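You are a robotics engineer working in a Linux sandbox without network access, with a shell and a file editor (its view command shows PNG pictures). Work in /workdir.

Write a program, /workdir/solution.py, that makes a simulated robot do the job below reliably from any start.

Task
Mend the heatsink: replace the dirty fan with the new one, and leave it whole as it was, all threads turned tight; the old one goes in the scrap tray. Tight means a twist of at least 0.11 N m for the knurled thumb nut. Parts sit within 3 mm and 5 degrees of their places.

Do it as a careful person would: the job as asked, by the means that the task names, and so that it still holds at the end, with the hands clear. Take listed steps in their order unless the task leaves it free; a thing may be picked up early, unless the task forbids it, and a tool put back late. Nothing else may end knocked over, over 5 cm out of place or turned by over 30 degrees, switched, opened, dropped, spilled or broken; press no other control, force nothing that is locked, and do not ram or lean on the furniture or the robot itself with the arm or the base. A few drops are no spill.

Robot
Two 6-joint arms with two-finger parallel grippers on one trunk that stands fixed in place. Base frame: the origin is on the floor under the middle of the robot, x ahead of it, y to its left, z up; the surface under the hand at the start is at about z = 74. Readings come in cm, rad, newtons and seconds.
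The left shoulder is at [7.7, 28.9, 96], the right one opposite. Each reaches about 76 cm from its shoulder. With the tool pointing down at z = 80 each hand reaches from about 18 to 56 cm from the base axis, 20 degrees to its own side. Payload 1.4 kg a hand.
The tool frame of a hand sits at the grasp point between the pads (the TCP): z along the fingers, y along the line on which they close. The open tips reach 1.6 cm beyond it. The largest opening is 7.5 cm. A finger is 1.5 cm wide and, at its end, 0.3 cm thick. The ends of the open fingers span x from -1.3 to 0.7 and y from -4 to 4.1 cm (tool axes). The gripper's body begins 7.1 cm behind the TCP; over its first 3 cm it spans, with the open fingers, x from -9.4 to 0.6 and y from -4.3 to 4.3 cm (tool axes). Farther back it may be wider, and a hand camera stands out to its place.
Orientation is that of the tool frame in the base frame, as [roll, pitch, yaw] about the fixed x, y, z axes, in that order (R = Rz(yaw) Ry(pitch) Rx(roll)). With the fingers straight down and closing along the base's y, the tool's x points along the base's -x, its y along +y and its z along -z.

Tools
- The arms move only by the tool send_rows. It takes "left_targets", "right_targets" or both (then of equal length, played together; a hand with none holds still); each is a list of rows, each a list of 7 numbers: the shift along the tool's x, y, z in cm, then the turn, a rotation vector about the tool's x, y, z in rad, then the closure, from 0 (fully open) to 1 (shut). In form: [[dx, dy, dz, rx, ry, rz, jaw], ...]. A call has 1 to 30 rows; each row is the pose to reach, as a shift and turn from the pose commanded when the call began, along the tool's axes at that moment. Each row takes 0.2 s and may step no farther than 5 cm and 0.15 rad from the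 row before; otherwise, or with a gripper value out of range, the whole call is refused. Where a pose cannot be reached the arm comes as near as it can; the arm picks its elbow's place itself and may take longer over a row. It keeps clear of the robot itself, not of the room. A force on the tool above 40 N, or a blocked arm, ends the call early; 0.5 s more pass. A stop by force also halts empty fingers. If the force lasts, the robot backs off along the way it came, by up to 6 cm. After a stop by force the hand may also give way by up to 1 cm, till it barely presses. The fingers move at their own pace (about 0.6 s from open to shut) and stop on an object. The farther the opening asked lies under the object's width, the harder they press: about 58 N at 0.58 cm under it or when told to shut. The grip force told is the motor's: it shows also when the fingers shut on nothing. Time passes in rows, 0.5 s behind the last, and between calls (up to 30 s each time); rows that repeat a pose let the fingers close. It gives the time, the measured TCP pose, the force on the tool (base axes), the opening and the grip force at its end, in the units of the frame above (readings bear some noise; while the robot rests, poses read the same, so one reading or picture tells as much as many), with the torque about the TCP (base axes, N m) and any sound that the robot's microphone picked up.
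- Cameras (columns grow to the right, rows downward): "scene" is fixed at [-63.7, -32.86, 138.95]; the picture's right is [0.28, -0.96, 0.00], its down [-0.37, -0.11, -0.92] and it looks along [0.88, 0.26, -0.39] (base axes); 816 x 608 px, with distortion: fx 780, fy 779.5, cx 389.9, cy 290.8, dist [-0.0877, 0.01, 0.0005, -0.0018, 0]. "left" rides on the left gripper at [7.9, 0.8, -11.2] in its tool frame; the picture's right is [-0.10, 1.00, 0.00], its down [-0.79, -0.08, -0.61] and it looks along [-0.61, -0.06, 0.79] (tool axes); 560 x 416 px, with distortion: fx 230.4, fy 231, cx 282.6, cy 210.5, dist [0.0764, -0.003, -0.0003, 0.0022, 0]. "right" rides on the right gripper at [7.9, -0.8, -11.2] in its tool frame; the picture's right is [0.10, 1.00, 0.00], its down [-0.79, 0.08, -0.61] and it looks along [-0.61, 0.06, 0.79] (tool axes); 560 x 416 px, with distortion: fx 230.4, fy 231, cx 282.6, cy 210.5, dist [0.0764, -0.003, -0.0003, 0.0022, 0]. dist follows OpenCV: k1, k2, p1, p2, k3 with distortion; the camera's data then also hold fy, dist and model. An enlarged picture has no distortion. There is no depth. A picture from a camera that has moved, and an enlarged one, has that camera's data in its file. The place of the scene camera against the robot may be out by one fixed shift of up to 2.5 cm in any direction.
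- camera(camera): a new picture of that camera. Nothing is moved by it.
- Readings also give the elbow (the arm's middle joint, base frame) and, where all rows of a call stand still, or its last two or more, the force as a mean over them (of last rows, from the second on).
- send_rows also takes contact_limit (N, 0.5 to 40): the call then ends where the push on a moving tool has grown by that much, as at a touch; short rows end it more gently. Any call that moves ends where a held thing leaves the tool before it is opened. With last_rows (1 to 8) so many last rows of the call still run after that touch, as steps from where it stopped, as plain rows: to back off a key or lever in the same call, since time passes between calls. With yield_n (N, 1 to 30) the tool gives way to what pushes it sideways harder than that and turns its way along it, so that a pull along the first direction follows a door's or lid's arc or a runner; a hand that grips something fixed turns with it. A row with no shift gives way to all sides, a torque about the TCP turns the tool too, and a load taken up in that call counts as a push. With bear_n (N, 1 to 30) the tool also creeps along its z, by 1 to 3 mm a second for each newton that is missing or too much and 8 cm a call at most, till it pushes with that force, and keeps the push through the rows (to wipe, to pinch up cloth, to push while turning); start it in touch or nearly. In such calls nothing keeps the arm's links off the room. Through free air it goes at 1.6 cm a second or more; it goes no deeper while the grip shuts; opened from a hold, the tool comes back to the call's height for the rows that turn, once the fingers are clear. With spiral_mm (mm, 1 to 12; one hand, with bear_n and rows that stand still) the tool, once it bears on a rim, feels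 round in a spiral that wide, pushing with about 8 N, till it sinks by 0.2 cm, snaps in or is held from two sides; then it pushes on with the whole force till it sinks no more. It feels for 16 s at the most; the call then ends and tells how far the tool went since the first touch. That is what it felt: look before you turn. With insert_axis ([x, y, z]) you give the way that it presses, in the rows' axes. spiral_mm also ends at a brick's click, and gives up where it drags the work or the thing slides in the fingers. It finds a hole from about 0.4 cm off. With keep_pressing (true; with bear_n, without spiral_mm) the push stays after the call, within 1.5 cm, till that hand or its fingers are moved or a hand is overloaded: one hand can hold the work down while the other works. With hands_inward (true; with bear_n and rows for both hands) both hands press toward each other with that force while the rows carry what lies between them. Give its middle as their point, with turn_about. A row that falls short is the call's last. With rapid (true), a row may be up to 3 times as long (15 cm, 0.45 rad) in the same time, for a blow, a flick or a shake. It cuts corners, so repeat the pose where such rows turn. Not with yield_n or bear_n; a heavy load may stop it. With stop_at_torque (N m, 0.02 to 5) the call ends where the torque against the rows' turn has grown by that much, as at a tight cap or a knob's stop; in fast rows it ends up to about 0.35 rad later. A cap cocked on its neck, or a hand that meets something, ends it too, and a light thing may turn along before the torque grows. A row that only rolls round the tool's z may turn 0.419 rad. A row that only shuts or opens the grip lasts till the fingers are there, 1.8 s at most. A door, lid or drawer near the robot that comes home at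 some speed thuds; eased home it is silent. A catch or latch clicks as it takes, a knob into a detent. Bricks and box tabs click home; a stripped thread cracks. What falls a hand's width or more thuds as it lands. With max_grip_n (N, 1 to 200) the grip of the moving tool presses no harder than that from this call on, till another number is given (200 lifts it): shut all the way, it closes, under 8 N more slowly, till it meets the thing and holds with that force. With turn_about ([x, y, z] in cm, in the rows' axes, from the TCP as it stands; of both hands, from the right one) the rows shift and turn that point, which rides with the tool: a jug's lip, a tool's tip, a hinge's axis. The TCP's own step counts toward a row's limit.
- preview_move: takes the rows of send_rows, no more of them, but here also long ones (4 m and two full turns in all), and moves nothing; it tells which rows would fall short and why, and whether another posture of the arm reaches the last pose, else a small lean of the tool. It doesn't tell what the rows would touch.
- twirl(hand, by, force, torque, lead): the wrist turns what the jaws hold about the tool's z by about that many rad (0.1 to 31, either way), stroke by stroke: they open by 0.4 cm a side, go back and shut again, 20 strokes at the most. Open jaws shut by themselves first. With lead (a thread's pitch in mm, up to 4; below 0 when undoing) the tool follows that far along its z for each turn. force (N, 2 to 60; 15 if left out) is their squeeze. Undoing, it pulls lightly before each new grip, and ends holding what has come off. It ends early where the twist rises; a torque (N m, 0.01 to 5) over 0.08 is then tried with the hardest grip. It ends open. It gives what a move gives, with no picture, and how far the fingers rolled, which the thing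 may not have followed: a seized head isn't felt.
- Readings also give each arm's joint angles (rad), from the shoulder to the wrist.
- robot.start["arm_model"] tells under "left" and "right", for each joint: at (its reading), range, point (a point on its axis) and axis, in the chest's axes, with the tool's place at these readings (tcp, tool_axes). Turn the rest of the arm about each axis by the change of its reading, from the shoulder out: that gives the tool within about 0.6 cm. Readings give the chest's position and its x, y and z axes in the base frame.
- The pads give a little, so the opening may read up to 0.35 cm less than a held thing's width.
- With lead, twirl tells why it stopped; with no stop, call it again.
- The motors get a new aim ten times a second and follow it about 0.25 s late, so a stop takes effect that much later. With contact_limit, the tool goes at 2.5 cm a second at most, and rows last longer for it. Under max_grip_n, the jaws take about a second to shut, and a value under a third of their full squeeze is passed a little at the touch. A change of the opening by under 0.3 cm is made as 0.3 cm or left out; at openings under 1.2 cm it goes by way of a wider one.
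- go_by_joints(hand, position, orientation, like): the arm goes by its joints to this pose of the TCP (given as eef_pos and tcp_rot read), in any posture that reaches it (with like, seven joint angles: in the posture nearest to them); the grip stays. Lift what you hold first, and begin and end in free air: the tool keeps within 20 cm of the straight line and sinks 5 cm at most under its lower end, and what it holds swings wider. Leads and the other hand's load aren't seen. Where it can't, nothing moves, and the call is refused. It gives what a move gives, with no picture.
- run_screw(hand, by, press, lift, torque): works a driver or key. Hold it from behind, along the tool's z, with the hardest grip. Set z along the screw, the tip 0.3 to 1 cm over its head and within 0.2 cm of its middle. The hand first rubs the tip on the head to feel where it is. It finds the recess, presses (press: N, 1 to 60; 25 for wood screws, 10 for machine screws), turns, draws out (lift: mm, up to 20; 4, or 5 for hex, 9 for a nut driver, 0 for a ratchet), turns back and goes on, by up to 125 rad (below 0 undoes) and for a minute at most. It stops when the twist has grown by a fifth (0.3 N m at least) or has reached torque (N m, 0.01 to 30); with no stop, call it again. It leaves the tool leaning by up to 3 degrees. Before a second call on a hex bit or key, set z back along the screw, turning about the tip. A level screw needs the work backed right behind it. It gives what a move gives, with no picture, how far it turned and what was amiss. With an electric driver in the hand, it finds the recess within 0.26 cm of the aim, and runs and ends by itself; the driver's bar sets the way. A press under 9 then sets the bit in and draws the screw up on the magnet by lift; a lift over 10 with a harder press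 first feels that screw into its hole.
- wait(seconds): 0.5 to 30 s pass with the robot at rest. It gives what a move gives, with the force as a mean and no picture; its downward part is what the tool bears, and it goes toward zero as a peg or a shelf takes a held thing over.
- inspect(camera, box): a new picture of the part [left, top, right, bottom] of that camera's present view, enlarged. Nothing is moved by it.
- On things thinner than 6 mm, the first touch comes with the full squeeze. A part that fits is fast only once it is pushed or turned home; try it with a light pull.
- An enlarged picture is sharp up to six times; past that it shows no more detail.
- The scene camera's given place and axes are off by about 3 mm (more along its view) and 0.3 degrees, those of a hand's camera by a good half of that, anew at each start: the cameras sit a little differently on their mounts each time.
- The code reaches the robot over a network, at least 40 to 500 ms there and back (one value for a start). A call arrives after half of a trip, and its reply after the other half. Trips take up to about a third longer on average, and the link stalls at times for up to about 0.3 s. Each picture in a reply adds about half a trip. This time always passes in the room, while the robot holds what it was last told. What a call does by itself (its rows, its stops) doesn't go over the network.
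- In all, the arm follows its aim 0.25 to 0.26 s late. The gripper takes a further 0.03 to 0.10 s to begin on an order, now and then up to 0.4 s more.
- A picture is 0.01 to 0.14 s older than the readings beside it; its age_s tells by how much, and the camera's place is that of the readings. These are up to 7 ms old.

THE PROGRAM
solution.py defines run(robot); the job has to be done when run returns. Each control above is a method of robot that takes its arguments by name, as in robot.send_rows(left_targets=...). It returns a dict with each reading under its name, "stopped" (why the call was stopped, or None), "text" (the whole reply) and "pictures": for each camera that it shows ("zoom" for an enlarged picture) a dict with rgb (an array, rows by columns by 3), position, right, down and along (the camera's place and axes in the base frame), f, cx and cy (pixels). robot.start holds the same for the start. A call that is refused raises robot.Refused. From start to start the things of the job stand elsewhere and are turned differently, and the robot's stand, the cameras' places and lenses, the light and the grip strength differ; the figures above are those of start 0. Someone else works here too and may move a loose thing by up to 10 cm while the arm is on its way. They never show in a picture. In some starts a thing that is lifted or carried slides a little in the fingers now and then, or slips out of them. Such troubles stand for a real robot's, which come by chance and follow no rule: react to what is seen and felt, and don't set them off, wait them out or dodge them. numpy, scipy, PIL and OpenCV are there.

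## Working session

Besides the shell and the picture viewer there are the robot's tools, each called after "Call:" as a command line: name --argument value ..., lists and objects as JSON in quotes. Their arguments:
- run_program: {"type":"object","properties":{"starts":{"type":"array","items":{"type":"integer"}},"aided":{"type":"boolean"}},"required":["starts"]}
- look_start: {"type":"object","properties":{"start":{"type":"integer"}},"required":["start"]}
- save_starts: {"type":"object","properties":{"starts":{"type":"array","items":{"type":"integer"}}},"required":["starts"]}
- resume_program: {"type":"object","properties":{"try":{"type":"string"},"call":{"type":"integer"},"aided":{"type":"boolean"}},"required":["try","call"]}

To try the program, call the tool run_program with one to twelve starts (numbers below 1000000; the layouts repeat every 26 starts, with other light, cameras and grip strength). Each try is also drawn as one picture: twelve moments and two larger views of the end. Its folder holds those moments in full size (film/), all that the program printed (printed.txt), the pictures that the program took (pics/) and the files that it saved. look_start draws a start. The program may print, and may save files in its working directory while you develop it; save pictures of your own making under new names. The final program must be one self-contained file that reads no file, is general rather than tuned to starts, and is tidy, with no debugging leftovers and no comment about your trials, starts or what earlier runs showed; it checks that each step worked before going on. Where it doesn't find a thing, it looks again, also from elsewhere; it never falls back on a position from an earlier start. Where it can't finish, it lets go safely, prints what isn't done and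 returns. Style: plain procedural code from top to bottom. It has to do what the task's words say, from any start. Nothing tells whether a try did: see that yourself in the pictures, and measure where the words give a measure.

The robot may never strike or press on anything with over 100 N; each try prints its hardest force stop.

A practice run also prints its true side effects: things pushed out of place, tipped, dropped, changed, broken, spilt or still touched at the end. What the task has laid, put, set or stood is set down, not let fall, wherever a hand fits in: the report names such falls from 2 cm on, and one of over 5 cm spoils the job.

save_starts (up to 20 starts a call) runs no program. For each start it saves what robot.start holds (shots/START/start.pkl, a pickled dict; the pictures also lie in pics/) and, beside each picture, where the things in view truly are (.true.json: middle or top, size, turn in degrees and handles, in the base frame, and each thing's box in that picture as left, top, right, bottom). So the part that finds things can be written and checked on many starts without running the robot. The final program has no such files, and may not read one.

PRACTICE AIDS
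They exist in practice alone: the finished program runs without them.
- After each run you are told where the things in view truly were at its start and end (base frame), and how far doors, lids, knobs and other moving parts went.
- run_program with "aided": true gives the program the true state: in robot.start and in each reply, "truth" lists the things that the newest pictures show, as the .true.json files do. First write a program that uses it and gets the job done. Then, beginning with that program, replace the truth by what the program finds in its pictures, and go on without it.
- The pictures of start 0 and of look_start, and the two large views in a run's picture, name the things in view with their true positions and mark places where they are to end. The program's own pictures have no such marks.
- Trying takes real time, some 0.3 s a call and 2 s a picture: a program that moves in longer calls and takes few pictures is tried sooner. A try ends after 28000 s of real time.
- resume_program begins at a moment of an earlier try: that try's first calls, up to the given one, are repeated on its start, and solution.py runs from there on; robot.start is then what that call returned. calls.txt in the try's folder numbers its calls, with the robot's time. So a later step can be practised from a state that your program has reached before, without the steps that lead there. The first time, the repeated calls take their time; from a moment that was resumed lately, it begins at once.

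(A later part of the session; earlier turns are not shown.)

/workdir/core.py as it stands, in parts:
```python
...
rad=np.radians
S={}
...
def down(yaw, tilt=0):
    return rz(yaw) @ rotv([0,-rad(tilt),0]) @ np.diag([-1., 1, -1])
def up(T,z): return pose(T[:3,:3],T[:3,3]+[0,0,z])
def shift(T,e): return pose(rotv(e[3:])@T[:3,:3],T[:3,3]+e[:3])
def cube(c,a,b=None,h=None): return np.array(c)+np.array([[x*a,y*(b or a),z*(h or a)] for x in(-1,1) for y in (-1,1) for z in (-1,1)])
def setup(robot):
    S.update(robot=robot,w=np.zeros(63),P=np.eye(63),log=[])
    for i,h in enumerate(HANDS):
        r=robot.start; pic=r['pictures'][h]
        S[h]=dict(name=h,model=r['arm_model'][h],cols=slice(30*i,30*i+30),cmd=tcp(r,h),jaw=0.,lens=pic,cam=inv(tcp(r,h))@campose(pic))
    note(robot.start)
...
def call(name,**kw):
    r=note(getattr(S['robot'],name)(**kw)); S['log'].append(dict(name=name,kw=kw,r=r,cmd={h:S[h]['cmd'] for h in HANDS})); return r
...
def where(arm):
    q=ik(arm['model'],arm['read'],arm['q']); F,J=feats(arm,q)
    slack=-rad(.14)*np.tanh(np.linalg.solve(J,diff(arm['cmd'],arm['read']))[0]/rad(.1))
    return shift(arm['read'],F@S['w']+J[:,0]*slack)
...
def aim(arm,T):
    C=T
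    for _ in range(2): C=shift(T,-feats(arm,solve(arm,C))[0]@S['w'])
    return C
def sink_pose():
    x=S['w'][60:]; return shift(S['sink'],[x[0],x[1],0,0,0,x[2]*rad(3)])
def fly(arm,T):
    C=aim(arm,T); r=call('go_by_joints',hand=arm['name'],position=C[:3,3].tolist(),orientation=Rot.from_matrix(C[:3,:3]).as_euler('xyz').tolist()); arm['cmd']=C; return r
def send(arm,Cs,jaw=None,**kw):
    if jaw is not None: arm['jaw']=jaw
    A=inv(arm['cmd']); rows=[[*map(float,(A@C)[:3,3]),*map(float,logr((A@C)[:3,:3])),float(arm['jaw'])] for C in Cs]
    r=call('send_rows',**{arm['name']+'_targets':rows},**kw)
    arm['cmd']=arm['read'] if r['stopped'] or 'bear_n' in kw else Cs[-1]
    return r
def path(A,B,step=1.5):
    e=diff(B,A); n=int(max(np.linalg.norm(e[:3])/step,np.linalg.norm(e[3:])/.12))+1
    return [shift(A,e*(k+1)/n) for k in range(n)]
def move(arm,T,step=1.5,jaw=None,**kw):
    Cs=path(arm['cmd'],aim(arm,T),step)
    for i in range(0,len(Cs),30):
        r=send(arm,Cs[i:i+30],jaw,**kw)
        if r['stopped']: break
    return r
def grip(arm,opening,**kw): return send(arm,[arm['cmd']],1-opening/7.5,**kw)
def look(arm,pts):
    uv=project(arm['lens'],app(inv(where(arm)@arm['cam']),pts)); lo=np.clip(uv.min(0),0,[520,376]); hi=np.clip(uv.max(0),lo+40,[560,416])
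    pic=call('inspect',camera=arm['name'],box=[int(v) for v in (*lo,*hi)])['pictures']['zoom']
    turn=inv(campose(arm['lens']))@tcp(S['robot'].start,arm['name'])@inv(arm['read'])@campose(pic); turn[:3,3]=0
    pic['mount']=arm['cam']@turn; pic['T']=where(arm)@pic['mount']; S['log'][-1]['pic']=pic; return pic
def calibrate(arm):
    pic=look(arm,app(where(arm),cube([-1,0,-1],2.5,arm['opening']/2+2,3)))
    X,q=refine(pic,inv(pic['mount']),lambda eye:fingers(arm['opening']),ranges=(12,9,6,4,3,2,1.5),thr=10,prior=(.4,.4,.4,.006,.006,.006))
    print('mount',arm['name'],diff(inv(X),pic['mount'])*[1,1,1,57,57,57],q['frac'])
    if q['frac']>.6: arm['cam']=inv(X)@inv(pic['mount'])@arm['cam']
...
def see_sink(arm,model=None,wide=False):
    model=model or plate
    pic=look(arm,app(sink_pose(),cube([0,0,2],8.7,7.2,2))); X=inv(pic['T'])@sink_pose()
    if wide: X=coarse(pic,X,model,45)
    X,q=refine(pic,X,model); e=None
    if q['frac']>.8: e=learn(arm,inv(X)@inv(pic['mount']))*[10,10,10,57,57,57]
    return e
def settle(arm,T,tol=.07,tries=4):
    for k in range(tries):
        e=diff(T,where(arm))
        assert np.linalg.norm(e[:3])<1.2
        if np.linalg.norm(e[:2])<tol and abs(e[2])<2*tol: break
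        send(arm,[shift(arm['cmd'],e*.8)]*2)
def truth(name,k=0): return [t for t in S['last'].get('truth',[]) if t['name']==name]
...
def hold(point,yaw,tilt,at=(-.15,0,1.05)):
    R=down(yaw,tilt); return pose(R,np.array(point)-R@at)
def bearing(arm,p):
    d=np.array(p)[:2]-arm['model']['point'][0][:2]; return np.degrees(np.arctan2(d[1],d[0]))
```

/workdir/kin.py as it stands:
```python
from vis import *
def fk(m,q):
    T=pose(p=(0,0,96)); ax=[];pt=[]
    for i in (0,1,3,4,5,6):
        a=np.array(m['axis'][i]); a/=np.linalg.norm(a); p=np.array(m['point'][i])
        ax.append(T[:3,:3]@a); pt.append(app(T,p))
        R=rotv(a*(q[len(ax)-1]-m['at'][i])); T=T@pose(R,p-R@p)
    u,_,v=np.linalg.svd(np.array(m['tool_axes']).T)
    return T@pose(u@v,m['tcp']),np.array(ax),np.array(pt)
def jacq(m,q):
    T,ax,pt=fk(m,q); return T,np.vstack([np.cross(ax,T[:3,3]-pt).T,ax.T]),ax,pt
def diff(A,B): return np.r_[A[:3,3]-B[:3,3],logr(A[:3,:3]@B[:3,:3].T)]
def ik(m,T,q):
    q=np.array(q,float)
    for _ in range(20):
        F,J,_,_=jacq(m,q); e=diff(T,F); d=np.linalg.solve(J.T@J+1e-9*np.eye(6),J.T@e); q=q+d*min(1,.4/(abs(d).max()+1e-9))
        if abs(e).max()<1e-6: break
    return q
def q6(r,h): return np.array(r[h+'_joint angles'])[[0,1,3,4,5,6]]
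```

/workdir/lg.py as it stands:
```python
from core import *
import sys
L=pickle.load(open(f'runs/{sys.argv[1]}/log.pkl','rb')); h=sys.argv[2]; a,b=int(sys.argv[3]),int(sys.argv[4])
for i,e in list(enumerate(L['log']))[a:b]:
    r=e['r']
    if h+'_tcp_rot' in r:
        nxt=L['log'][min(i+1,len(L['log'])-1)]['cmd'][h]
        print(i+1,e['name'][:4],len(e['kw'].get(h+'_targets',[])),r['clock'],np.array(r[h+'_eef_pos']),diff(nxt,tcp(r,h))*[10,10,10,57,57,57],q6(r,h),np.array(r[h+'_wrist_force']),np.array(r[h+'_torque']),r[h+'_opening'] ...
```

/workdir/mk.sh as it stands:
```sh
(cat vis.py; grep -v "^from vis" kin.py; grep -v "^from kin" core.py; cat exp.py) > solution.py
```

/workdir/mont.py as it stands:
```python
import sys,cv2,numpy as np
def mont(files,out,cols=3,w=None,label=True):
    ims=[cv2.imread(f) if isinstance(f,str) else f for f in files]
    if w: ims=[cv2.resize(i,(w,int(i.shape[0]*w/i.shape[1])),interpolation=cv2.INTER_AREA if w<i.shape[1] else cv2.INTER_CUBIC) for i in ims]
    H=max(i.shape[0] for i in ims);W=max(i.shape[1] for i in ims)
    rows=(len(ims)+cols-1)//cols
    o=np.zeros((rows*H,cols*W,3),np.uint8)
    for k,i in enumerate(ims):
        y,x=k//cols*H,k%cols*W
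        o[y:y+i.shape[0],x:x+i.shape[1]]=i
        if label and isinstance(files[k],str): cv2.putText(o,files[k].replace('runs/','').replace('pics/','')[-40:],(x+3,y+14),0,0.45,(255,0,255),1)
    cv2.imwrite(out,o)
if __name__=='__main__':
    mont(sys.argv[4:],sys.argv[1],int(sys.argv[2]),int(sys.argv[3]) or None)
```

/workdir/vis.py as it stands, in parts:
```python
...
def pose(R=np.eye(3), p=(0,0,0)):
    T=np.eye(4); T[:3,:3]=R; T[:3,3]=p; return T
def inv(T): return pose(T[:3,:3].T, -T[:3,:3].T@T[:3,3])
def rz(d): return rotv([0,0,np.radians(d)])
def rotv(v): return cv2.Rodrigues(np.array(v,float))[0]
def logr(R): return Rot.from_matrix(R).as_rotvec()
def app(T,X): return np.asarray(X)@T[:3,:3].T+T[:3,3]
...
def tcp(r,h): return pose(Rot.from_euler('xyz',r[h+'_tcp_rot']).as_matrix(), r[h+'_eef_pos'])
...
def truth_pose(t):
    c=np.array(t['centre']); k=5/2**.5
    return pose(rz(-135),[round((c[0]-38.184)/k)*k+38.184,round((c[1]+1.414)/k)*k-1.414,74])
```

View /workdir/m1.png

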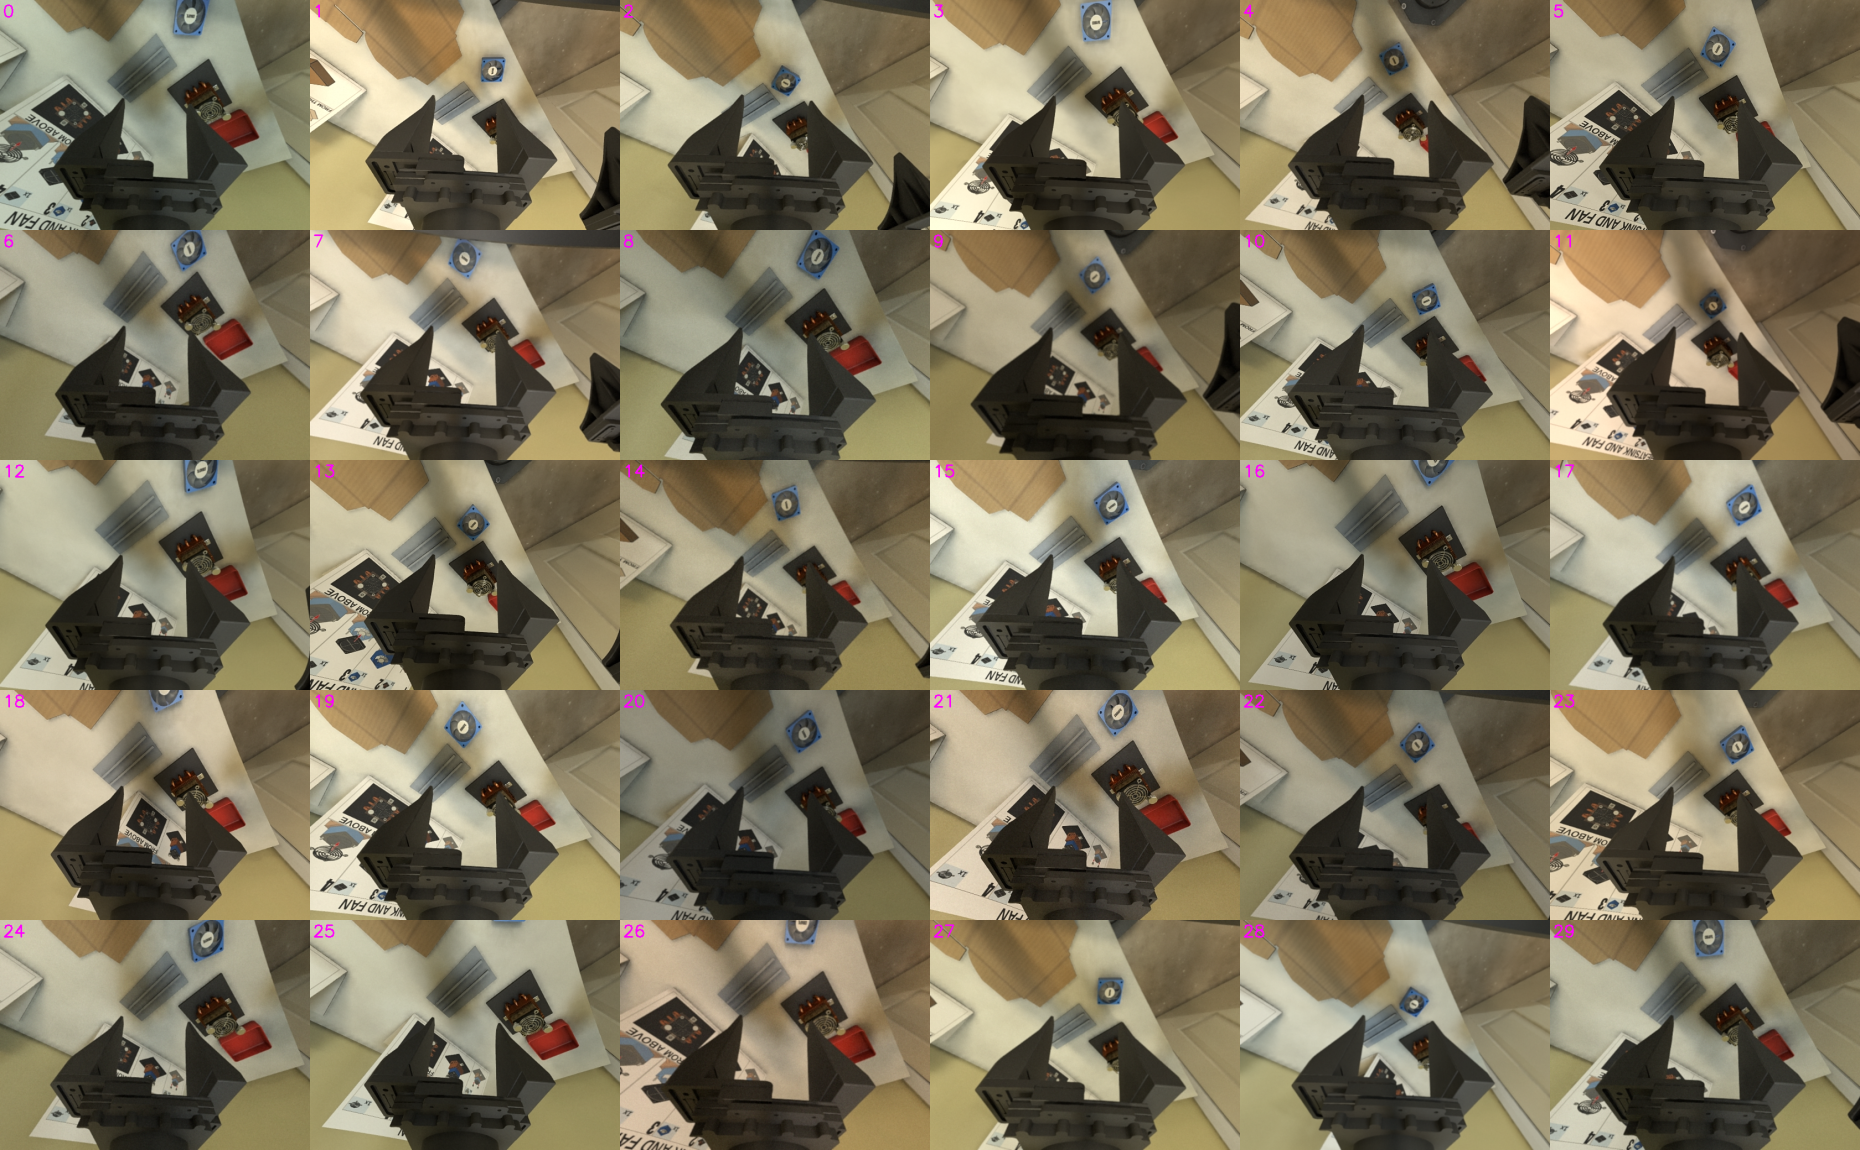

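```bash
cd /workdir; cat > exp.py <<'E'
def run(robot):
    try: main(robot)
    finally: pickle.dump(dict(start=robot.start,log=S['log']),open('log.pkl','wb'))
def tr(name): return [(t['centre'],t['yaw'],t['tilt']) for t in truth(name)]
def main(robot):
    setup(robot); L,R=S['left'],S['right']
    S['sink']=H=truth_pose(truth('copper heatsink')[0]); h=H[:3,3]
    fly(L,pose(down(0),[28,30,100]))
    fly(R,pose(down(45),h+[0,0,19])); calibrate(R); see_sink(R,wide=True)
    for yaw,z in ((110,17),(30,15),(-50,16)):
        move(R,pose(down(yaw,12),h+[0,0,z])); see_sink(R)
    nut=lambda z=0:app(sink_pose(),[2.5,2.5,10.85+z]); b=bearing(R,nut()); y0,y1=b-100,b+100
    mine=lambda:min(tr('knurled thumb nut'),key=lambda t:t[0][1])
    def arc(a,b,z,n=24): return [aim(R,hold(nut(z),y,12)) for y in np.linspace(a,b,n+1)[1:]]
    def stroke(y0,y1,z,dz=0):
        send(R,[aim(R,hold(nut(z+u),y0,12)) for u in (1,.6,.3,0,0)]); see_sink(R); settle(R,hold(nut(z),y0,12),tol=.15)
        grip(R,0,max_grip_n=15); r=send(R,arc(y0,y1,z+dz,20)); look(R,cube(nut(),1.5)); return r
    def back(y1,y0,z): grip(R,3.6); send(R,[aim(R,hold(nut(z+u),y1,12)) for u in (.7,1.4)]+arc(y1,y0,z+1.4,16))
    move(R,hold(nut(2),y0,12),jaw=1-3.6/7.5); see_sink(R)
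    for k in range(12):
        z=min(.42,.039*k); stroke(y0,y1,z)
        if k<11: back(y1,y0,z)
    print(mine()); move(R,hold(nut(z+1.2),y1,12),.3); look(R,cube(nut(),1.5)); print('lifted',mine(),see_sink(R))
    for k in range(8):
        yy=y1-k*28; move(R,hold(nut(z+1.2),yy,12)); see_sink(R); settle(R,hold(nut(z+.45),yy,12),tol=.05); look(R,cube(nut(),1.5)); a=mine(); e0=diff(where(R),hold(nut(z),yy,12))
        move(R,hold(nut(z-.6),yy,12),.2); look(R,cube(nut(),1.5)); print('peck',e0[:3]*10,diff(where(R),hold(nut(z),yy,12))[:3]*10,S['last'].get('right_wrist_force'),a,mine())
        move(R,hold(nut(z+1.2),yy,12),.3)
    move(R,hold(nut(z+1.2),y1,12)); see_sink(R); settle(R,hold(nut(z+.45),y1,12),tol=.05);move(R,hold(nut(z-.6),y1,12),.2)
    send(R,arc(y1,y0,z-.6,24)); look(R,cube(nut(),1.5)); print('first',mine()); back(y0,y1,z)
    for k in range(1,9):
        z=.42-.039*k; r=stroke(y1,y0,z,-.2); print(k,mine(),r['right_torque']); back(y0,y1,z)
    for k in range(4):
        send(R,[aim(R,hold(nut(u),y1,12)) for u in (1,.6,.3,0,0)]); see_sink(R); settle(R,hold(nut(0),y1,12),tol=.15); grip(R,0,max_grip_n=15); out=[]
        for y in np.arange(y1,y0+1,-20):
            r=send(R,arc(y,y-20,0,3)); e=diff(R['cmd'],R['read']); look(R,cube(nut(),1.5)); out.append((r['right_torque'][2],round(e[5]*57,1),mine()[1],tr('wire guard')[0][1]))
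            if abs(out[-1][3]+135)>8: break
        print(mine(),' '.join('%.2f/%.1f/%d/%d'%o for o in out),[l for l in r['text'].split('\n') if 'sound' in l])
        if abs(out[-1][3]+135)>8: grip(R,3.6); break
        back(y0,y1,0)
E
sh mk.sh
```

```text
(no output)
```

Call:
run_program --starts '[3]' --aided true

```text
start 3: the program crashed; ended at 25 s after 17 calls; force stops 0; side effects: cool nut is still touched; picture: runs/012_start3/film.png
truly, at the start (base frame, cm): new fan middle [22.9, -13.7, 75.2], turned 98.0 degrees; dust filter middle [41.7, -4.9, 82.6], turned -135.0 degrees; wire guard middle [41.7, -4.9, 83.4], turned -135.0 degrees; knurled thumb nut middle [41.7, -1.4, 84.1], turned -135.0 degrees; knurled thumb nut middle [41.7, -8.5, 84.1], turned -135.0 degrees; dirty fan middle [41.7, -4.9, 81.0], turned -135.0 degrees; cool scrap top [53.4, 9.6, 74.4], turned -135.0 degrees; ribbed parts rest middle [37.1, -23.0, 74.6], turned -135.0 degrees; copper heatsink middle [41.7, -4.9, 78.9], turned -135.0 degrees; brown parts box lid flap middle [24.0, -27.6, 74.1], turned to 0.0 degrees (shut 90.0, open 0.0); scrap tray middle [53.4, 9.6, 75.7], turned -135.0 degrees; brown parts box lid middle [17.5, -34.1, 74.1], turned to 0.0 degrees (shut 90.0, open 0.0); brown parts box left lid wing middle [10.2, -26.4, 74.1], turned to 0.0 degrees (shut 90.0, open 0.0); brown parts box right lid wing middle [25.3, -41.4, 74.1], turned to 0.0 degrees (shut 90.0, open 0.0); leaflet middle [69.7, -30.3, 87.3], turned -130.0 degrees
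truly, at the end (base frame, cm): new fan middle [22.9, -13.7, 75.2], turned 98.0 degrees; dust filter middle [41.7, -4.9, 82.6], turned -135.0 degrees; wire guard middle [41.7, -4.9, 83.4], turned -135.0 degrees; knurled thumb nut middle [41.7, -1.4, 84.1], turned -135.0 degrees; knurled thumb nut middle [41.7, -8.5, 84.1], turned -135.0 degrees; dirty fan middle [41.7, -4.9, 81.0], turned -135.0 degrees; cool scrap top [53.4, 9.6, 74.4], turned -135.0 degrees; copper heatsink middle [41.7, -4.9, 78.9], turned -135.0 degrees; ribbed parts rest middle [37.1, -23.0, 74.6], turned -135.0 degrees; scrap tray middle [53.4, 9.6, 75.7], turned -135.0 degrees; brown parts box lid flap middle [24.0, -27.6, 74.1], turned to 0.0 degrees (shut 90.0, open 0.0); leaflet middle [69.7, -30.3, 87.3], turned -130.0 degrees; brown parts box lid middle [17.5, -34.1, 74.1], turned to 0.0 degrees (shut 90.0, open 0.0); brown parts box left lid wing middle [10.2, -26.4, 74.1], turned to 0.0 degrees (shut 90.0, open 0.0); brown parts box right lid wing middle [25.3, -41.4, 74.1], turned to 0.0 degrees (shut 90.0, open 0.0)
truly, parts that move: brown parts box lid flap turns from 90 (shut) to 0 (open) degrees: 0 at the start, 0 to 0 on the way, 0 at the end; brown parts box lid turns from 90 (shut) to 0 (open) degrees: 0 at the start, 0 to 0 on the way, 0 at the end; brown parts box left lid wing turns from 90 (shut) to 0 (open) degrees: 0 at the start, 0 to 0 on the way, 0 at the end; brown parts box right lid wing turns from 90 (shut) to 0 (open) degrees: 0 at the start, 0 to 0 on the way, 0 at the end
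mount right [ 0.02 -0.13 -0.    0.3   0.04 -0.05] 0.9856115107913669
Traceback (most recent call last):
  File "solution.py", line 230, in run
    try: main(robot)
         ~~~~^^^^^^^
  File "solution.py", line 249, in main
    z=min(.42,.039*k); stroke(y0,y1,z)
                       ~~~~~~^^^^^^^^^
  File "solution.py", line 245, in stroke
    grip(R,0,max_grip_n=15); r=send(R,arc(y0,y1,z+dz,20)); look(R,cube(nut(),1.5)); return r
                               ~~~~^^^^^^^^^^^^^^^^^^^^^^
  File "solution.py", line 173, in send
    r=call('send_rows',**{arm['name']+'_targets':rows},**kw)
  File "solution.py", line 147, in call
    r=note(getattr(S['robot'],name)(**kw)); S['log'].append(dict(name=name,kw=kw,r=r,cmd={h:S[h]['cmd'] for h in HANDS})); return r
           ~~~~~~~~~~~~~~~~~~~~~~~~^^^^^^
Refused: row 1 steps farther than a row can; nothing moved
```

```bash
cd /workdir; python3 - <<'E'
s=open('core.py').read()
a=s.index("def send("); b=s.index("def grip(")
s=s[:a]+'''def path(A,B,step=3):
    e=diff(B,A); n=int(max(np.linalg.norm(e[:3])/step,np.linalg.norm(e[3:])/.14))+1
    return [shift(A,e*(k+1)/n) for k in range(n)]
def send(arm,Cs,jaw=None,**kw):
    if jaw is not None: arm['jaw']=jaw
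    Cs=[C for A,B in zip([arm['cmd']]+Cs,Cs) for C in path(A,B)]
    for i in range(0,len(Cs),30):
        A=inv(arm['cmd']); rows=[[*map(float,(A@C)[:3,3]),*map(float,logr((A@C)[:3,:3])),float(arm['jaw'])] for C in Cs[i:i+30]]
        r=call('send_rows',**{arm['name']+'_targets':rows},**kw)
        arm['cmd']=arm['read'] if r['stopped'] or 'bear_n' in kw else Cs[i:i+30][-1]
        if r['stopped']: break
    return r
def move(arm,T,step=1.5,jaw=None,**kw): return send(arm,path(arm['cmd'],aim(arm,T),step),jaw,**kw)
'''+s[b:]
open('core.py','w').write(s)
s=open('exp.py').read()
s=s.replace("arc(y0,y1,z+dz,20)","arc(y0,y1,z+dz,26)").replace("z+1.4,16)","z+1.4,26)").replace("z-.6,24","z-.6,26")
open('exp.py','w').write(s)
E
sh mk.sh
```

```text
(no output)
```

Call:
run_program --starts '[3]' --aided true

```text
start 3: the program crashed; ended at 389 s after 195 calls; force stops 0; side effects: none; picture: runs/013_start3/film.png
truly, at the start (base frame, cm): new fan middle [22.9, -13.7, 75.2], turned 98.0 degrees; dust filter middle [41.7, -4.9, 82.6], turned -135.0 degrees; wire guard middle [41.7, -4.9, 83.4], turned -135.0 degrees; knurled thumb nut middle [41.7, -1.4, 84.1], turned -135.0 degrees; knurled thumb nut middle [41.7, -8.5, 84.1], turned -135.0 degrees; dirty fan middle [41.7, -4.9, 81.0], turned -135.0 degrees; cool scrap top [53.4, 9.6, 74.4], turned -135.0 degrees; ribbed parts rest middle [37.1, -23.0, 74.6], turned -135.0 degrees; copper heatsink middle [41.7, -4.9, 78.9], turned -135.0 degrees; brown parts box lid flap middle [24.0, -27.6, 74.1], turned to 0.0 degrees (shut 90.0, open 0.0); scrap tray middle [53.4, 9.6, 75.7], turned -135.0 degrees; brown parts box lid middle [17.5, -34.1, 74.1], turned to 0.0 degrees (shut 90.0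, open 0.0); brown parts box left lid wing middle [10.2, -26.4, 74.1], turned to 0.0 degrees (shut 90.0, open 0.0); brown parts box right lid wing middle [25.3, -41.4, 74.1], turned to 0.0 degrees (shut 90.0, open 0.0); leaflet middle [69.7, -30.3, 87.3], turned -130.0 degrees
truly, at the end (base frame, cm): new fan middle [22.9, -13.7, 75.2], turned 98.0 degrees; dust filter middle [41.7, -5.0, 82.6], turned -135.0 degrees; wire guard middle [41.7, -5.0, 83.4], turned -135.0 degrees; knurled thumb nut middle [41.7, -1.4, 84.1], turned -135.0 degrees; knurled thumb nut middle [56.3, -29.5, 75.0], turned 150.0 degrees; dirty fan middle [41.7, -5.0, 81.0], turned -135.0 degrees; cool scrap top [53.4, 9.6, 74.4], turned -135.0 degrees; copper heatsink middle [41.7, -5.0, 78.9], turned -135.0 degrees; ribbed parts rest middle [37.1, -23.0, 74.6], turned -135.0 degrees; scrap tray middle [53.4, 9.6, 75.7], turned -135.0 degrees; brown parts box lid flap middle [24.0, -27.6, 74.1], turned to 0.0 degrees (shut 90.0, open 0.0); leaflet middle [69.7, -30.3, 87.3], turned -130.0 degrees; brown parts box lid middle [17.5, -34.1, 74.1], turned to 0.0 degrees (shut 90.0, open 0.0); brown parts box right lid wing middle [25.3, -41.4, 74.1], turned to 0.0 degrees (shut 90.0, open 0.0); brown parts box left lid wing middle [10.2, -26.4, 74.1], turned to 0.0 degrees (shut 90.0, open 0.0)
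truly, parts that move: brown parts box lid flap turns from 90 (shut) to 0 (open) degrees: 0 at the start, 0 to 0 on the way, 0 at the end; brown parts box lid turns from 90 (shut) to 0 (open) degrees: 0 at the start, 0 to 0 on the way, 0 at the end; brown parts box left lid wing turns from 90 (shut) to 0 (open) degrees: 0 at the start, 0 to 0 on the way, 0 at the end; brown parts box right lid wing turns from 90 (shut) to 0 (open) degrees: 0 at the start, 0 to 0 on the way, 0 at the end
mount right [ 0.03 -0.11  0.    0.2   0.08 -0.02] 0.9856115107913669
([41.7, -8.5, 84.6], 82.0, 1)
lifted ([41.6, -8.5, 85.3], 82.0, 0) None
peck [ 0.13 -0.6   4.86] [ 1.36 -0.01  0.32] None ([41.6, -8.5, 85.1], 82.0, 0) ([41.7, -8.5, 84.6], 77.0, 0)
peck [-0.66  1.13  4.52] [0.92 0.68 2.69] None ([41.5, -8.3, 84.9], 49.0, 0) ([41.6, -8.2, 84.8], 49.0, 0)
peck [0.03 0.27 4.33] [ 1.36 -1.48  1.1 ] None ([41.6, -8.4, 84.9], 20.0, 1) ([41.7, -8.5, 84.6], 22.0, 0)
peck [-1.36 -0.88  3.92] [-0.73 -0.51  3.26] None ([41.5, -8.4, 84.9], -6.0, 1) ([41.6, -8.4, 84.8], -6.0, 0)
peck [ 1.52 -1.78  3.72] [-0.8   0.87  1.23] None ([41.8, -8.5, 84.8], -34.0, 1) ([41.7, -8.5, 84.6], -35.0, 0)
peck [ 1.65 -2.11  2.87] [-0.02 -0.38  1.75] None ([41.7, -8.5, 84.6], -63.0, 0) ([41.7, -8.5, 84.6], -63.0, 0)
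peck [-0.22  0.12  4.39] [-0.86  1.54  4.02] None ([41.7, -8.4, 84.8], -91.0, 0) ([41.7, -8.4, 84.8], -91.0, 0)
peck [-0.45  0.32  2.87] [-0.29  0.28  1.65] None ([41.7, -8.5, 84.6], -119.0, 1) ([41.7, -8.5, 84.6], -119.0, 0)
first ([43.5, -9.0, 86.3], -141.0, 1)
Traceback (most recent call last):
  File "solution.py", line 228, in run
    try: main(robot)
         ~~~~^^^^^^^
  File "solution.py", line 257, in main
    z=.42-.039*k; r=stroke(y1,y0,z,-.2); print(k,mine(),r['right_torque']); back(y0,y1,z)
                    ~~~~~~^^^^^^^^^^^^^
  File "solution.py", line 242, in stroke
    send(R,[aim(R,hold(nut(z+u),y0,12)) for u in (1,.6,.3,0,0)]); see_sink(R); settle(R,hold(nut(z),y0,12),tol=.15)
                                                                               ~~~~~~^^^^^^^^^^^^^^^^^^^^^^^^^^^^^^
  File "solution.py", line 211, in settle
    assert np.linalg.norm(e[:3])<1.2
           ^^^^^^^^^^^^^^^^^^^^^^^^^
AssertionError
```

```bash
cd /workdir; python3 lg.py 013_start3 right 165 200;  python3 mont.py m1.png 4 420 $(ls runs/013_start3/pics/*.png | tail -8)
```

```text
167 send 2 343.6 [41.35 -7.78 87.08] [ 0.39 -0.51 -1.75 -0.54  0.34 -0.22] [0.55 0.58 1.48 0.97 1.78 1.19] [-0.6 -0.4  1.7] [ 0.05  0.03 -0.04] 1.68 
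168 send 2 345.0 [41.33 -7.76 86.79] [ 0.62 -0.68 -1.02 -0.45 -0.   -0.2 ] [0.55 0.59 1.48 0.98 1.78 1.19] [-1.2 -0.2  0.7] [ 0.01 -0.01 -0.02] 1.68 
170 send 5 347.6 [41.33 -7.71 86.76] [  0.49  -0.82 -10.11  -0.22   0.2   -0.35] [0.55 0.59 1.49 0.96 1.77 1.19] [4.6 2.9 4.5] [-0.13  0.04  0.06] 1.68 
172 send 7 350.6 [41.15 -7.82 87.15] [ 2.17  0.1   4.09  0.14 -0.37 -0.1 ] [0.55 0.59 1.48 0.99 1.77 1.19] [-2.3 -1.8 -2.2] [ 0.03 -0.06  0.03] 1.68 
173 send 4 352.3 [41.44 -7.63 87.58] [ 0.09 -1.06 -0.42 -0.48  0.4  -0.48] [0.55 0.59 1.45 1.1  1.78 1.68] [ 1.   0.  -0.8] [-0.03 -0.01  0.02] 1.68 
175 send 2 354.3 [41.48 -7.64 87.06] [ 0.13 -1.98 -1.49 -0.52  0.37 -0.23] [0.55 0.61 1.44 1.1  1.78 1.69] [1.4 0.2 0.9] [-0.01  0.02  0.04] 1.68 
176 send 2 355.6 [41.4  -7.85 86.76] [ 1.26 -1.14 -0.66 -0.31  0.15 -0.14] [0.54 0.61 1.45 1.09 1.79 1.69] [-1.9 -1.2 -0.7] [0.03 0.01 0.01] 1.68 
177 send 2 356.9 [41.51 -7.85 86.68] [ 1.12 -0.72  0.31 -0.17 -0.02 -0.  ] [0.54 0.61 1.45 1.09 1.79 1.69] [-0.9  0.3  1.3] [-0.01  0.02 -0.03] 1.68 
178 send 2 358.1 [41.48 -7.77 86.62] [ 1.44 -1.02  1.73 -0.05 -0.13  0.07] [0.54 0.61 1.45 1.09 1.79 1.69] [ 0.2  0.3 -0.2] [0.01 0.04 0.03] 1.68 
180 send 6 361.1 [41.46 -7.71 86.5 ] [ 0.21  0.   -7.7   0.01  0.03  0.16] [0.54 0.61 1.46 1.08 1.78 1.69] [3.4 2.3 5.9] [-0.05  0.09 -0.03] 1.68 
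182 send 7 364.0 [41.39 -7.76 87.08] [ 0.79  0.33  4.59  0.17 -0.46  0.16] [0.54 0.61 1.44 1.11 1.78 1.69] [-0.5 -0.4 -0.6] [ 0.04 -0.01 -0.01] 1.68 
183 send 21 365.8 [41.52 -7.97 87.52] [   2.48   -1.72    0.45    3.66    1.43 -142.06] [0.54 0.61 1.43 1.19 1.76 2.05] [-4.6 -2.7 -1.9] [-0.01  0.02 -0.01] 1.68 
185 send 16 367.4 [41.65 -8.08 87.54] [  3.02  -3.15  -5.71  -2.69   2.09 102.83] [0.53 0.61 1.42 1.19 1.76 2.05] [-1.4 -0.5 -0.2] [ 0.   -0.04  0.04] 1.68 
186 send 16 368.5 [41.7  -8.14 87.56] [  4.17  -5.6  -12.02   0.08   2.76 -10.24] [0.53 0.61 1.42 1.19 1.75 2.05] [-2.9 -1.8 -0.7] [ 0.01 -0.04 -0.03] 1.68 
187 send 16 369.6 [41.75 -8.18 87.56] [   4.91   -7.78  -18.31    2.65    2.35 -123.36] [0.53 0.61 1.43 1.18 1.75 2.05] [-0.4  0.6 -0.1] [-0.03 -0.04  0.01] 1.68 
188 send 16 370.7 [41.81 -8.25 87.57] [  5.14  -9.34 -24.69  -2.71   0.4  121.98] [0.52 0.61 1.43 1.18 1.75 2.05] [-0.5  0.1  0.4] [-0.05 -0.01 -0.01] 1.68 
189 send 12 374.1 [43.09 -8.68 88.11] [-13.3    5.29 -23.57  -2.43   0.63 122.46] [0.53 0.61 1.41 0.92 1.69 0.38] [6.  3.5 0.3] [-0.12  0.05 -0.04] 1.68 
190 send 26 377.8 [43.23 -8.29 88.27] [-17.47   5.59 -25.43   0.5    0.41  18.22] [0.52 0.66 1.31 1.25 1.78 2.05] [-3.4 -2.  -0.7] [ 0.   -0.05  0.01] 1.68 
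192 send 1 379.7 [43.29 -8.24 88.31] [-18.07   5.09 -25.83   0.59   0.54  18.36] [0.52 0.66 1.3  1.26 1.78 2.06] [-1.6 -1.  -1. ] [-0.01  0.   -0.01] 3.6 
193 send 28 386.4 [43.43 -8.9  90.41] [-16.83   7.31 -26.46   0.31   0.47  18.77] [ 0.54  0.6   1.32  1.15  1.39 -1.42] [-5.6 -2.2 -0.4] [ 0.   -0.07 -0.09] 3.6 
194 send 5 388.3 [43.53 -8.91 89.14] [-17.74   7.54 -28.23   0.43   0.5   18.76] [ 0.54  0.61  1.36  1.11  1.39 -1.42] [-0.3 -0.4  0.2] [-0.03  0.01 -0.03] 3.6 
```

View /workdir/m1.png

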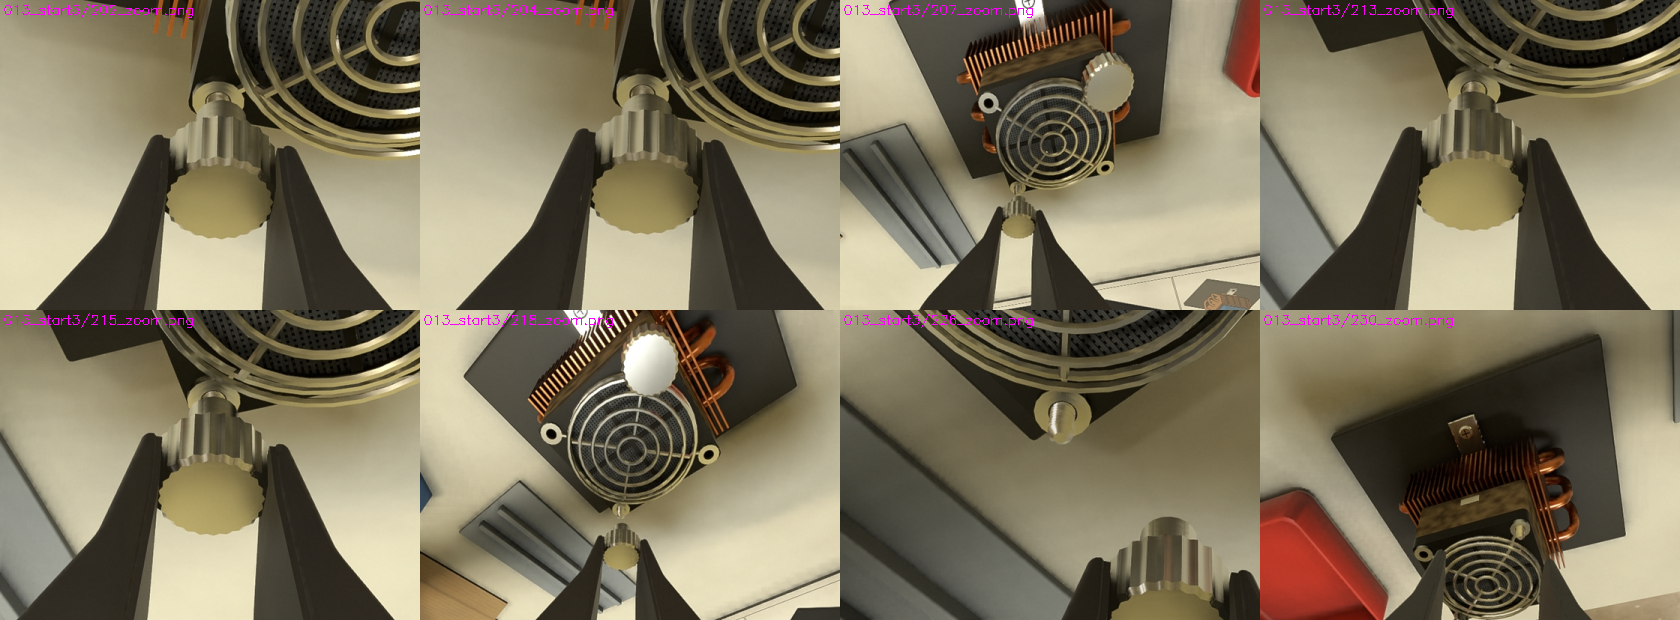

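```bash
cd /workdir; python3 - <<'E'
s=open('core.py').read()
a=s.index("def path("); b=s.index("def send(")
s=s[:a]+'''def wrap(a): return (a+180)%360-180
def heading(arm,T):
    b=bearing(arm,T[:3,3]); return b+wrap(np.degrees(np.arctan2(-T[0,1],T[1,1]))-b)
def path(arm,A,B,step=3):
    a,b=heading(arm,A),heading(arm,B); Ra=rz(-a)@A[:3,:3]; v=logr(rz(-b)@B[:3,:3]@Ra.T); d=B[:3,3]-A[:3,3]
    n=int(max(np.linalg.norm(d)/step,np.linalg.norm(v+[0,0,rad(b-a)])/.14))+1
    return [pose(rz(a+(b-a)*s)@rotv(v*s)@Ra,A[:3,3]+d*s) for s in np.arange(1,n+1)/n]
'''+s[b:]
s=s.replace("for C in path(A,B)]","for C in path(arm,A,B)]").replace("send(arm,path(arm['cmd'],","send(arm,path(arm,arm['cmd'],")
open('core.py','w').write(s)
E
sh mk.sh
```

```text
(no output)
```

Call:
run_program --starts '[3]' --aided true

```text
start 3: the program ran to its end; ended at 701 s after 358 calls; force stops 0; side effects: none; picture: runs/014_start3/film.png
truly, at the start (base frame, cm): new fan middle [22.9, -13.7, 75.2], turned 98.0 degrees; dust filter middle [41.7, -4.9, 82.6], turned -135.0 degrees; wire guard middle [41.7, -4.9, 83.4], turned -135.0 degrees; knurled thumb nut middle [41.7, -1.4, 84.1], turned -135.0 degrees; knurled thumb nut middle [41.7, -8.5, 84.1], turned -135.0 degrees; dirty fan middle [41.7, -4.9, 81.0], turned -135.0 degrees; cool scrap top [53.4, 9.6, 74.4], turned -135.0 degrees; ribbed parts rest middle [37.1, -23.0, 74.6], turned -135.0 degrees; copper heatsink middle [41.7, -4.9, 78.9], turned -135.0 degrees; brown parts box lid flap middle [24.0, -27.6, 74.1], turned to 0.0 degrees (shut 90.0, open 0.0); scrap tray middle [53.4, 9.6, 75.7], turned -135.0 degrees; brown parts box lid middle [17.5, -34.1, 74.1], turned to 0.0 degrees (shut 90.0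, open 0.0); brown parts box left lid wing middle [10.2, -26.4, 74.1], turned to 0.0 degrees (shut 90.0, open 0.0); brown parts box right lid wing middle [25.3, -41.4, 74.1], turned to 0.0 degrees (shut 90.0, open 0.0); leaflet middle [69.7, -30.3, 87.3], turned -130.0 degrees
truly, at the end (base frame, cm): new fan middle [22.9, -13.7, 75.2], turned 98.0 degrees; dust filter middle [41.8, -5.0, 82.6], turned -135.0 degrees; wire guard middle [41.8, -5.0, 83.4], turned -135.0 degrees; knurled thumb nut middle [41.8, -1.4, 84.1], turned -135.0 degrees; knurled thumb nut middle [41.8, -8.5, 84.1], turned 30.0 degrees; dirty fan middle [41.8, -5.0, 81.0], turned -135.0 degrees; cool scrap top [53.4, 9.6, 74.4], turned -135.0 degrees; copper heatsink middle [41.8, -5.0, 78.9], turned -135.0 degrees; ribbed parts rest middle [37.1, -23.0, 74.6], turned -135.0 degrees; scrap tray middle [53.4, 9.6, 75.7], turned -135.0 degrees; brown parts box lid flap middle [24.0, -27.6, 74.1], turned to 0.0 degrees (shut 90.0, open 0.0); leaflet middle [69.7, -30.3, 87.3], turned -130.0 degrees; brown parts box lid middle [17.5, -34.1, 74.1], turned to 0.0 degrees (shut 90.0, open 0.0); brown parts box left lid wing middle [10.2, -26.4, 74.1], turned to 0.0 degrees (shut 90.0, open 0.0); brown parts box right lid wing middle [25.3, -41.4, 74.1], turned to 0.0 degrees (shut 90.0, open 0.0)
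truly, parts that move: brown parts box lid flap turns from 90 (shut) to 0 (open) degrees: 0 at the start, 0 to 0 on the way, 0 at the end; brown parts box lid turns from 90 (shut) to 0 (open) degrees: 0 at the start, 0 to 0 on the way, 0 at the end; brown parts box left lid wing turns from 90 (shut) to 0 (open) degrees: 0 at the start, 0 to 0 on the way, 0 at the end; brown parts box right lid wing turns from 90 (shut) to 0 (open) degrees: 0 at the start, 0 to 0 on the way, 0 at the end
mount right [ 0.02 -0.12 -0.    0.19  0.05  0.01] 0.9856115107913669
([41.7, -8.5, 84.7], 80.0, 1)
lifted ([41.5, -8.6, 85.2], 80.0, 0) [-3.79 -2.4  -2.05  1.13 -1.07 -0.09]
peck [-0.37  0.57  4.13] [ 0.54 -0.17  1.67] None ([41.9, -8.5, 85.0], 80.0, 1) ([42.0, -8.5, 84.8], 80.0, 0)
peck [0.19 0.07 5.29] [ 0.01 -0.33 -0.72] None ([41.8, -8.5, 85.1], 53.0, 1) ([41.7, -8.5, 84.6], 53.0, 0)
peck [-0.12 -0.41  4.08] [ 0.25 -0.9  -1.19] None ([41.7, -8.5, 85.0], 26.0, 0) ([41.7, -8.5, 84.6], 26.0, 0)
peck [-0.41 -0.27  4.86] [ 0.99 -2.24 -0.84] None ([41.6, -8.4, 85.1], -2.0, 0) ([41.7, -8.5, 84.6], -5.0, 0)
peck [ 0.17 -0.55  5.04] [-0.35  0.84 -0.16] None ([41.7, -8.5, 85.1], -33.0, 0) ([41.7, -8.5, 84.6], -34.0, 0)
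peck [ 0.8  -1.52  3.22] [ 0.11 -0.19  0.2 ] None ([41.7, -8.5, 84.9], -62.0, 0) ([41.7, -8.5, 84.6], -62.0, 0)
peck [-0.27 -0.41  3.69] [ 1.26 -1.51  0.75] None ([41.6, -8.4, 84.9], -90.0, 0) ([41.8, -8.5, 84.6], -91.0, 0)
peck [ 0.5  -0.04  4.92] [ 0.48 -0.47  1.01] None ([41.7, -8.4, 85.0], -119.0, 0) ([41.8, -8.5, 84.6], -119.0, 0)
first ([41.8, -8.5, 84.5], -121.0, 0)
1 ([41.8, -8.5, 84.5], 39.0, 0) [0.02, -0.09, 0.06]
2 ([41.8, -8.5, 84.5], -160.0, 0) [-0.05, 0.0, 0.07]
3 ([41.8, -8.5, 84.4], 3.0, 0) [-0.01, -0.12, 0.08]
4 ([41.8, -8.5, 84.4], 164.0, 0) [-0.14, 0.05, 0.04]
5 ([41.8, -8.5, 84.3], -36.0, 0) [-0.01, -0.01, 0.09]
6 ([41.8, -8.5, 84.3], 126.0, 0) [0.03, -0.09, 0.05]
7 ([41.8, -8.5, 84.3], -71.0, 0) [0.14, -0.11, 0.08]
8 ([41.8, -8.5, 84.2], 89.0, 0) [-0.02, 0.11, 0.09]
([41.8, -8.5, 84.2], -111.0, 0) 0.08/-0.2/69/-135 0.06/-0.6/49/-135 0.02/-0.5/29/-135 0.03/-0.3/9/-135 0.08/-0.9/-10/-135 0.09/-0.7/-31/-135 0.02/-0.2/-51/-135 0.08/-0.3/-71/-135 0.06/-0.3/-90/-135 0.07/-0.3/-111/-135 []
([41.8, -8.5, 84.1], 62.0, 0) 0.05/-0.3/-131/-135 0.08/-0.6/-150/-135 0.08/-0.5/-170/-135 0.06/-0.4/170/-135 0.05/-0.7/151/-135 0.33/-2.4/143/-135 0.05/-0.6/122/-135 0.08/-0.6/102/-135 0.13/-0.4/82/-135 0.05/-0.6/62/-135 []
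([41.8, -8.5, 84.1], 32.0, 0) 0.20/-1.0/46/-135 0.09/-1.0/43/-135 0.14/-1.3/36/-135 0.14/-1.4/34/-135 0.15/-1.4/33/-135 0.16/-0.7/33/-135 0.22/-1.3/33/-135 0.11/-0.9/32/-135 0.08/-1.1/32/-135 0.12/-1.2/32/-135 []
([41.8, -8.5, 84.1], 30.0, 0) 0.16/-0.7/32/-135 0.13/-1.3/32/-135 0.09/-1.2/31/-135 0.10/-1.5/31/-135 0.09/-0.8/31/-135 0.16/-1.0/31/-135 0.18/-1.3/31/-135 0.13/-1.0/31/-135 0.15/-1.3/30/-135 0.12/-0.9/30/-135 []
```

```bash
cd /workdir; python3 - <<'E'
s=open('core.py').read()
s=s.replace("""def setup(robot):
    S.update(robot=robot,""","""def setup(robot,start=None):
    S.update(start=start or robot.start,robot=robot,""").replace("r=robot.start; pic=","r=S['start']; pic=").replace("tcp(S['robot'].start,arm['name'])","tcp(S['start'],arm['name'])")
open('core.py','w').write(s)
E
cat > exp.py <<'E'
def run(robot):
    try: main(robot)
    finally: pickle.dump(dict(start=S['start'],log=S['log']),open('log.pkl','wb'))
def tr(name): return [(t['centre'],t['yaw'],t['tilt']) for t in truth(name)]
def main(robot):
    print(list(robot.start.keys()))
    old=pickle.load(open('/workdir/runs/014_start3/log.pkl','rb'))
    setup(robot,old['start']); L,R=S['left'],S['right']
    for a in (L,R): a['cmd']=a['read']
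    S['sink']=H=pose(rz(-135),[41.8,-5,74]); h=H[:3,3]
    fly(R,pose(down(45),h+[0,0,19])); calibrate(R); see_sink(R,wide=True)
    for yaw,z in ((110,17),(30,15),(-50,16)):
        move(R,pose(down(yaw,12),h+[0,0,z])); see_sink(R)
    nut=lambda z=0:app(sink_pose(),[2.5,2.5,10.85+z]); b=bearing(R,nut()); y0,y1=b-40,b+40
    mine=lambda:min(tr('knurled thumb nut'),key=lambda t:t[0][1])
    move(R,hold(nut(2),y1,12),jaw=1-3.6/7.5); see_sink(R)
    for g in (15,20,25,30,35,40,50,60):
        move(R,hold(nut(0),y1,12),.4); see_sink(R); settle(R,hold(nut(0),y1,12),tol=.15); grip(R,0,max_grip_n=g); out=[]
        for y in np.arange(y1,y1-41,-4):
            r=move(R,hold(nut(0),y-4,12)); e=diff(R['cmd'],R['read']); look(R,cube(nut(),1.5)); out.append((r['right_torque'][2],round(e[5]*57,1),mine()[1],tr('wire guard')[0][1]))
            for l in r['text'].split('\n'):
                if 'sound' in l: print(l)
            if abs(out[-1][3]+135)>12: break
        print(g,r['right_finger_force'],mine(),' '.join('%.2f/%.1f/%d/%d'%o for o in out))
        grip(R,3.6); move(R,up(where(R),1.5))
        if abs(out[-1][3]+135)>12: break
        move(R,hold(nut(1.5),y1,12)); see_sink(R)
E
sh mk.sh
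```

```text
(no output)
```

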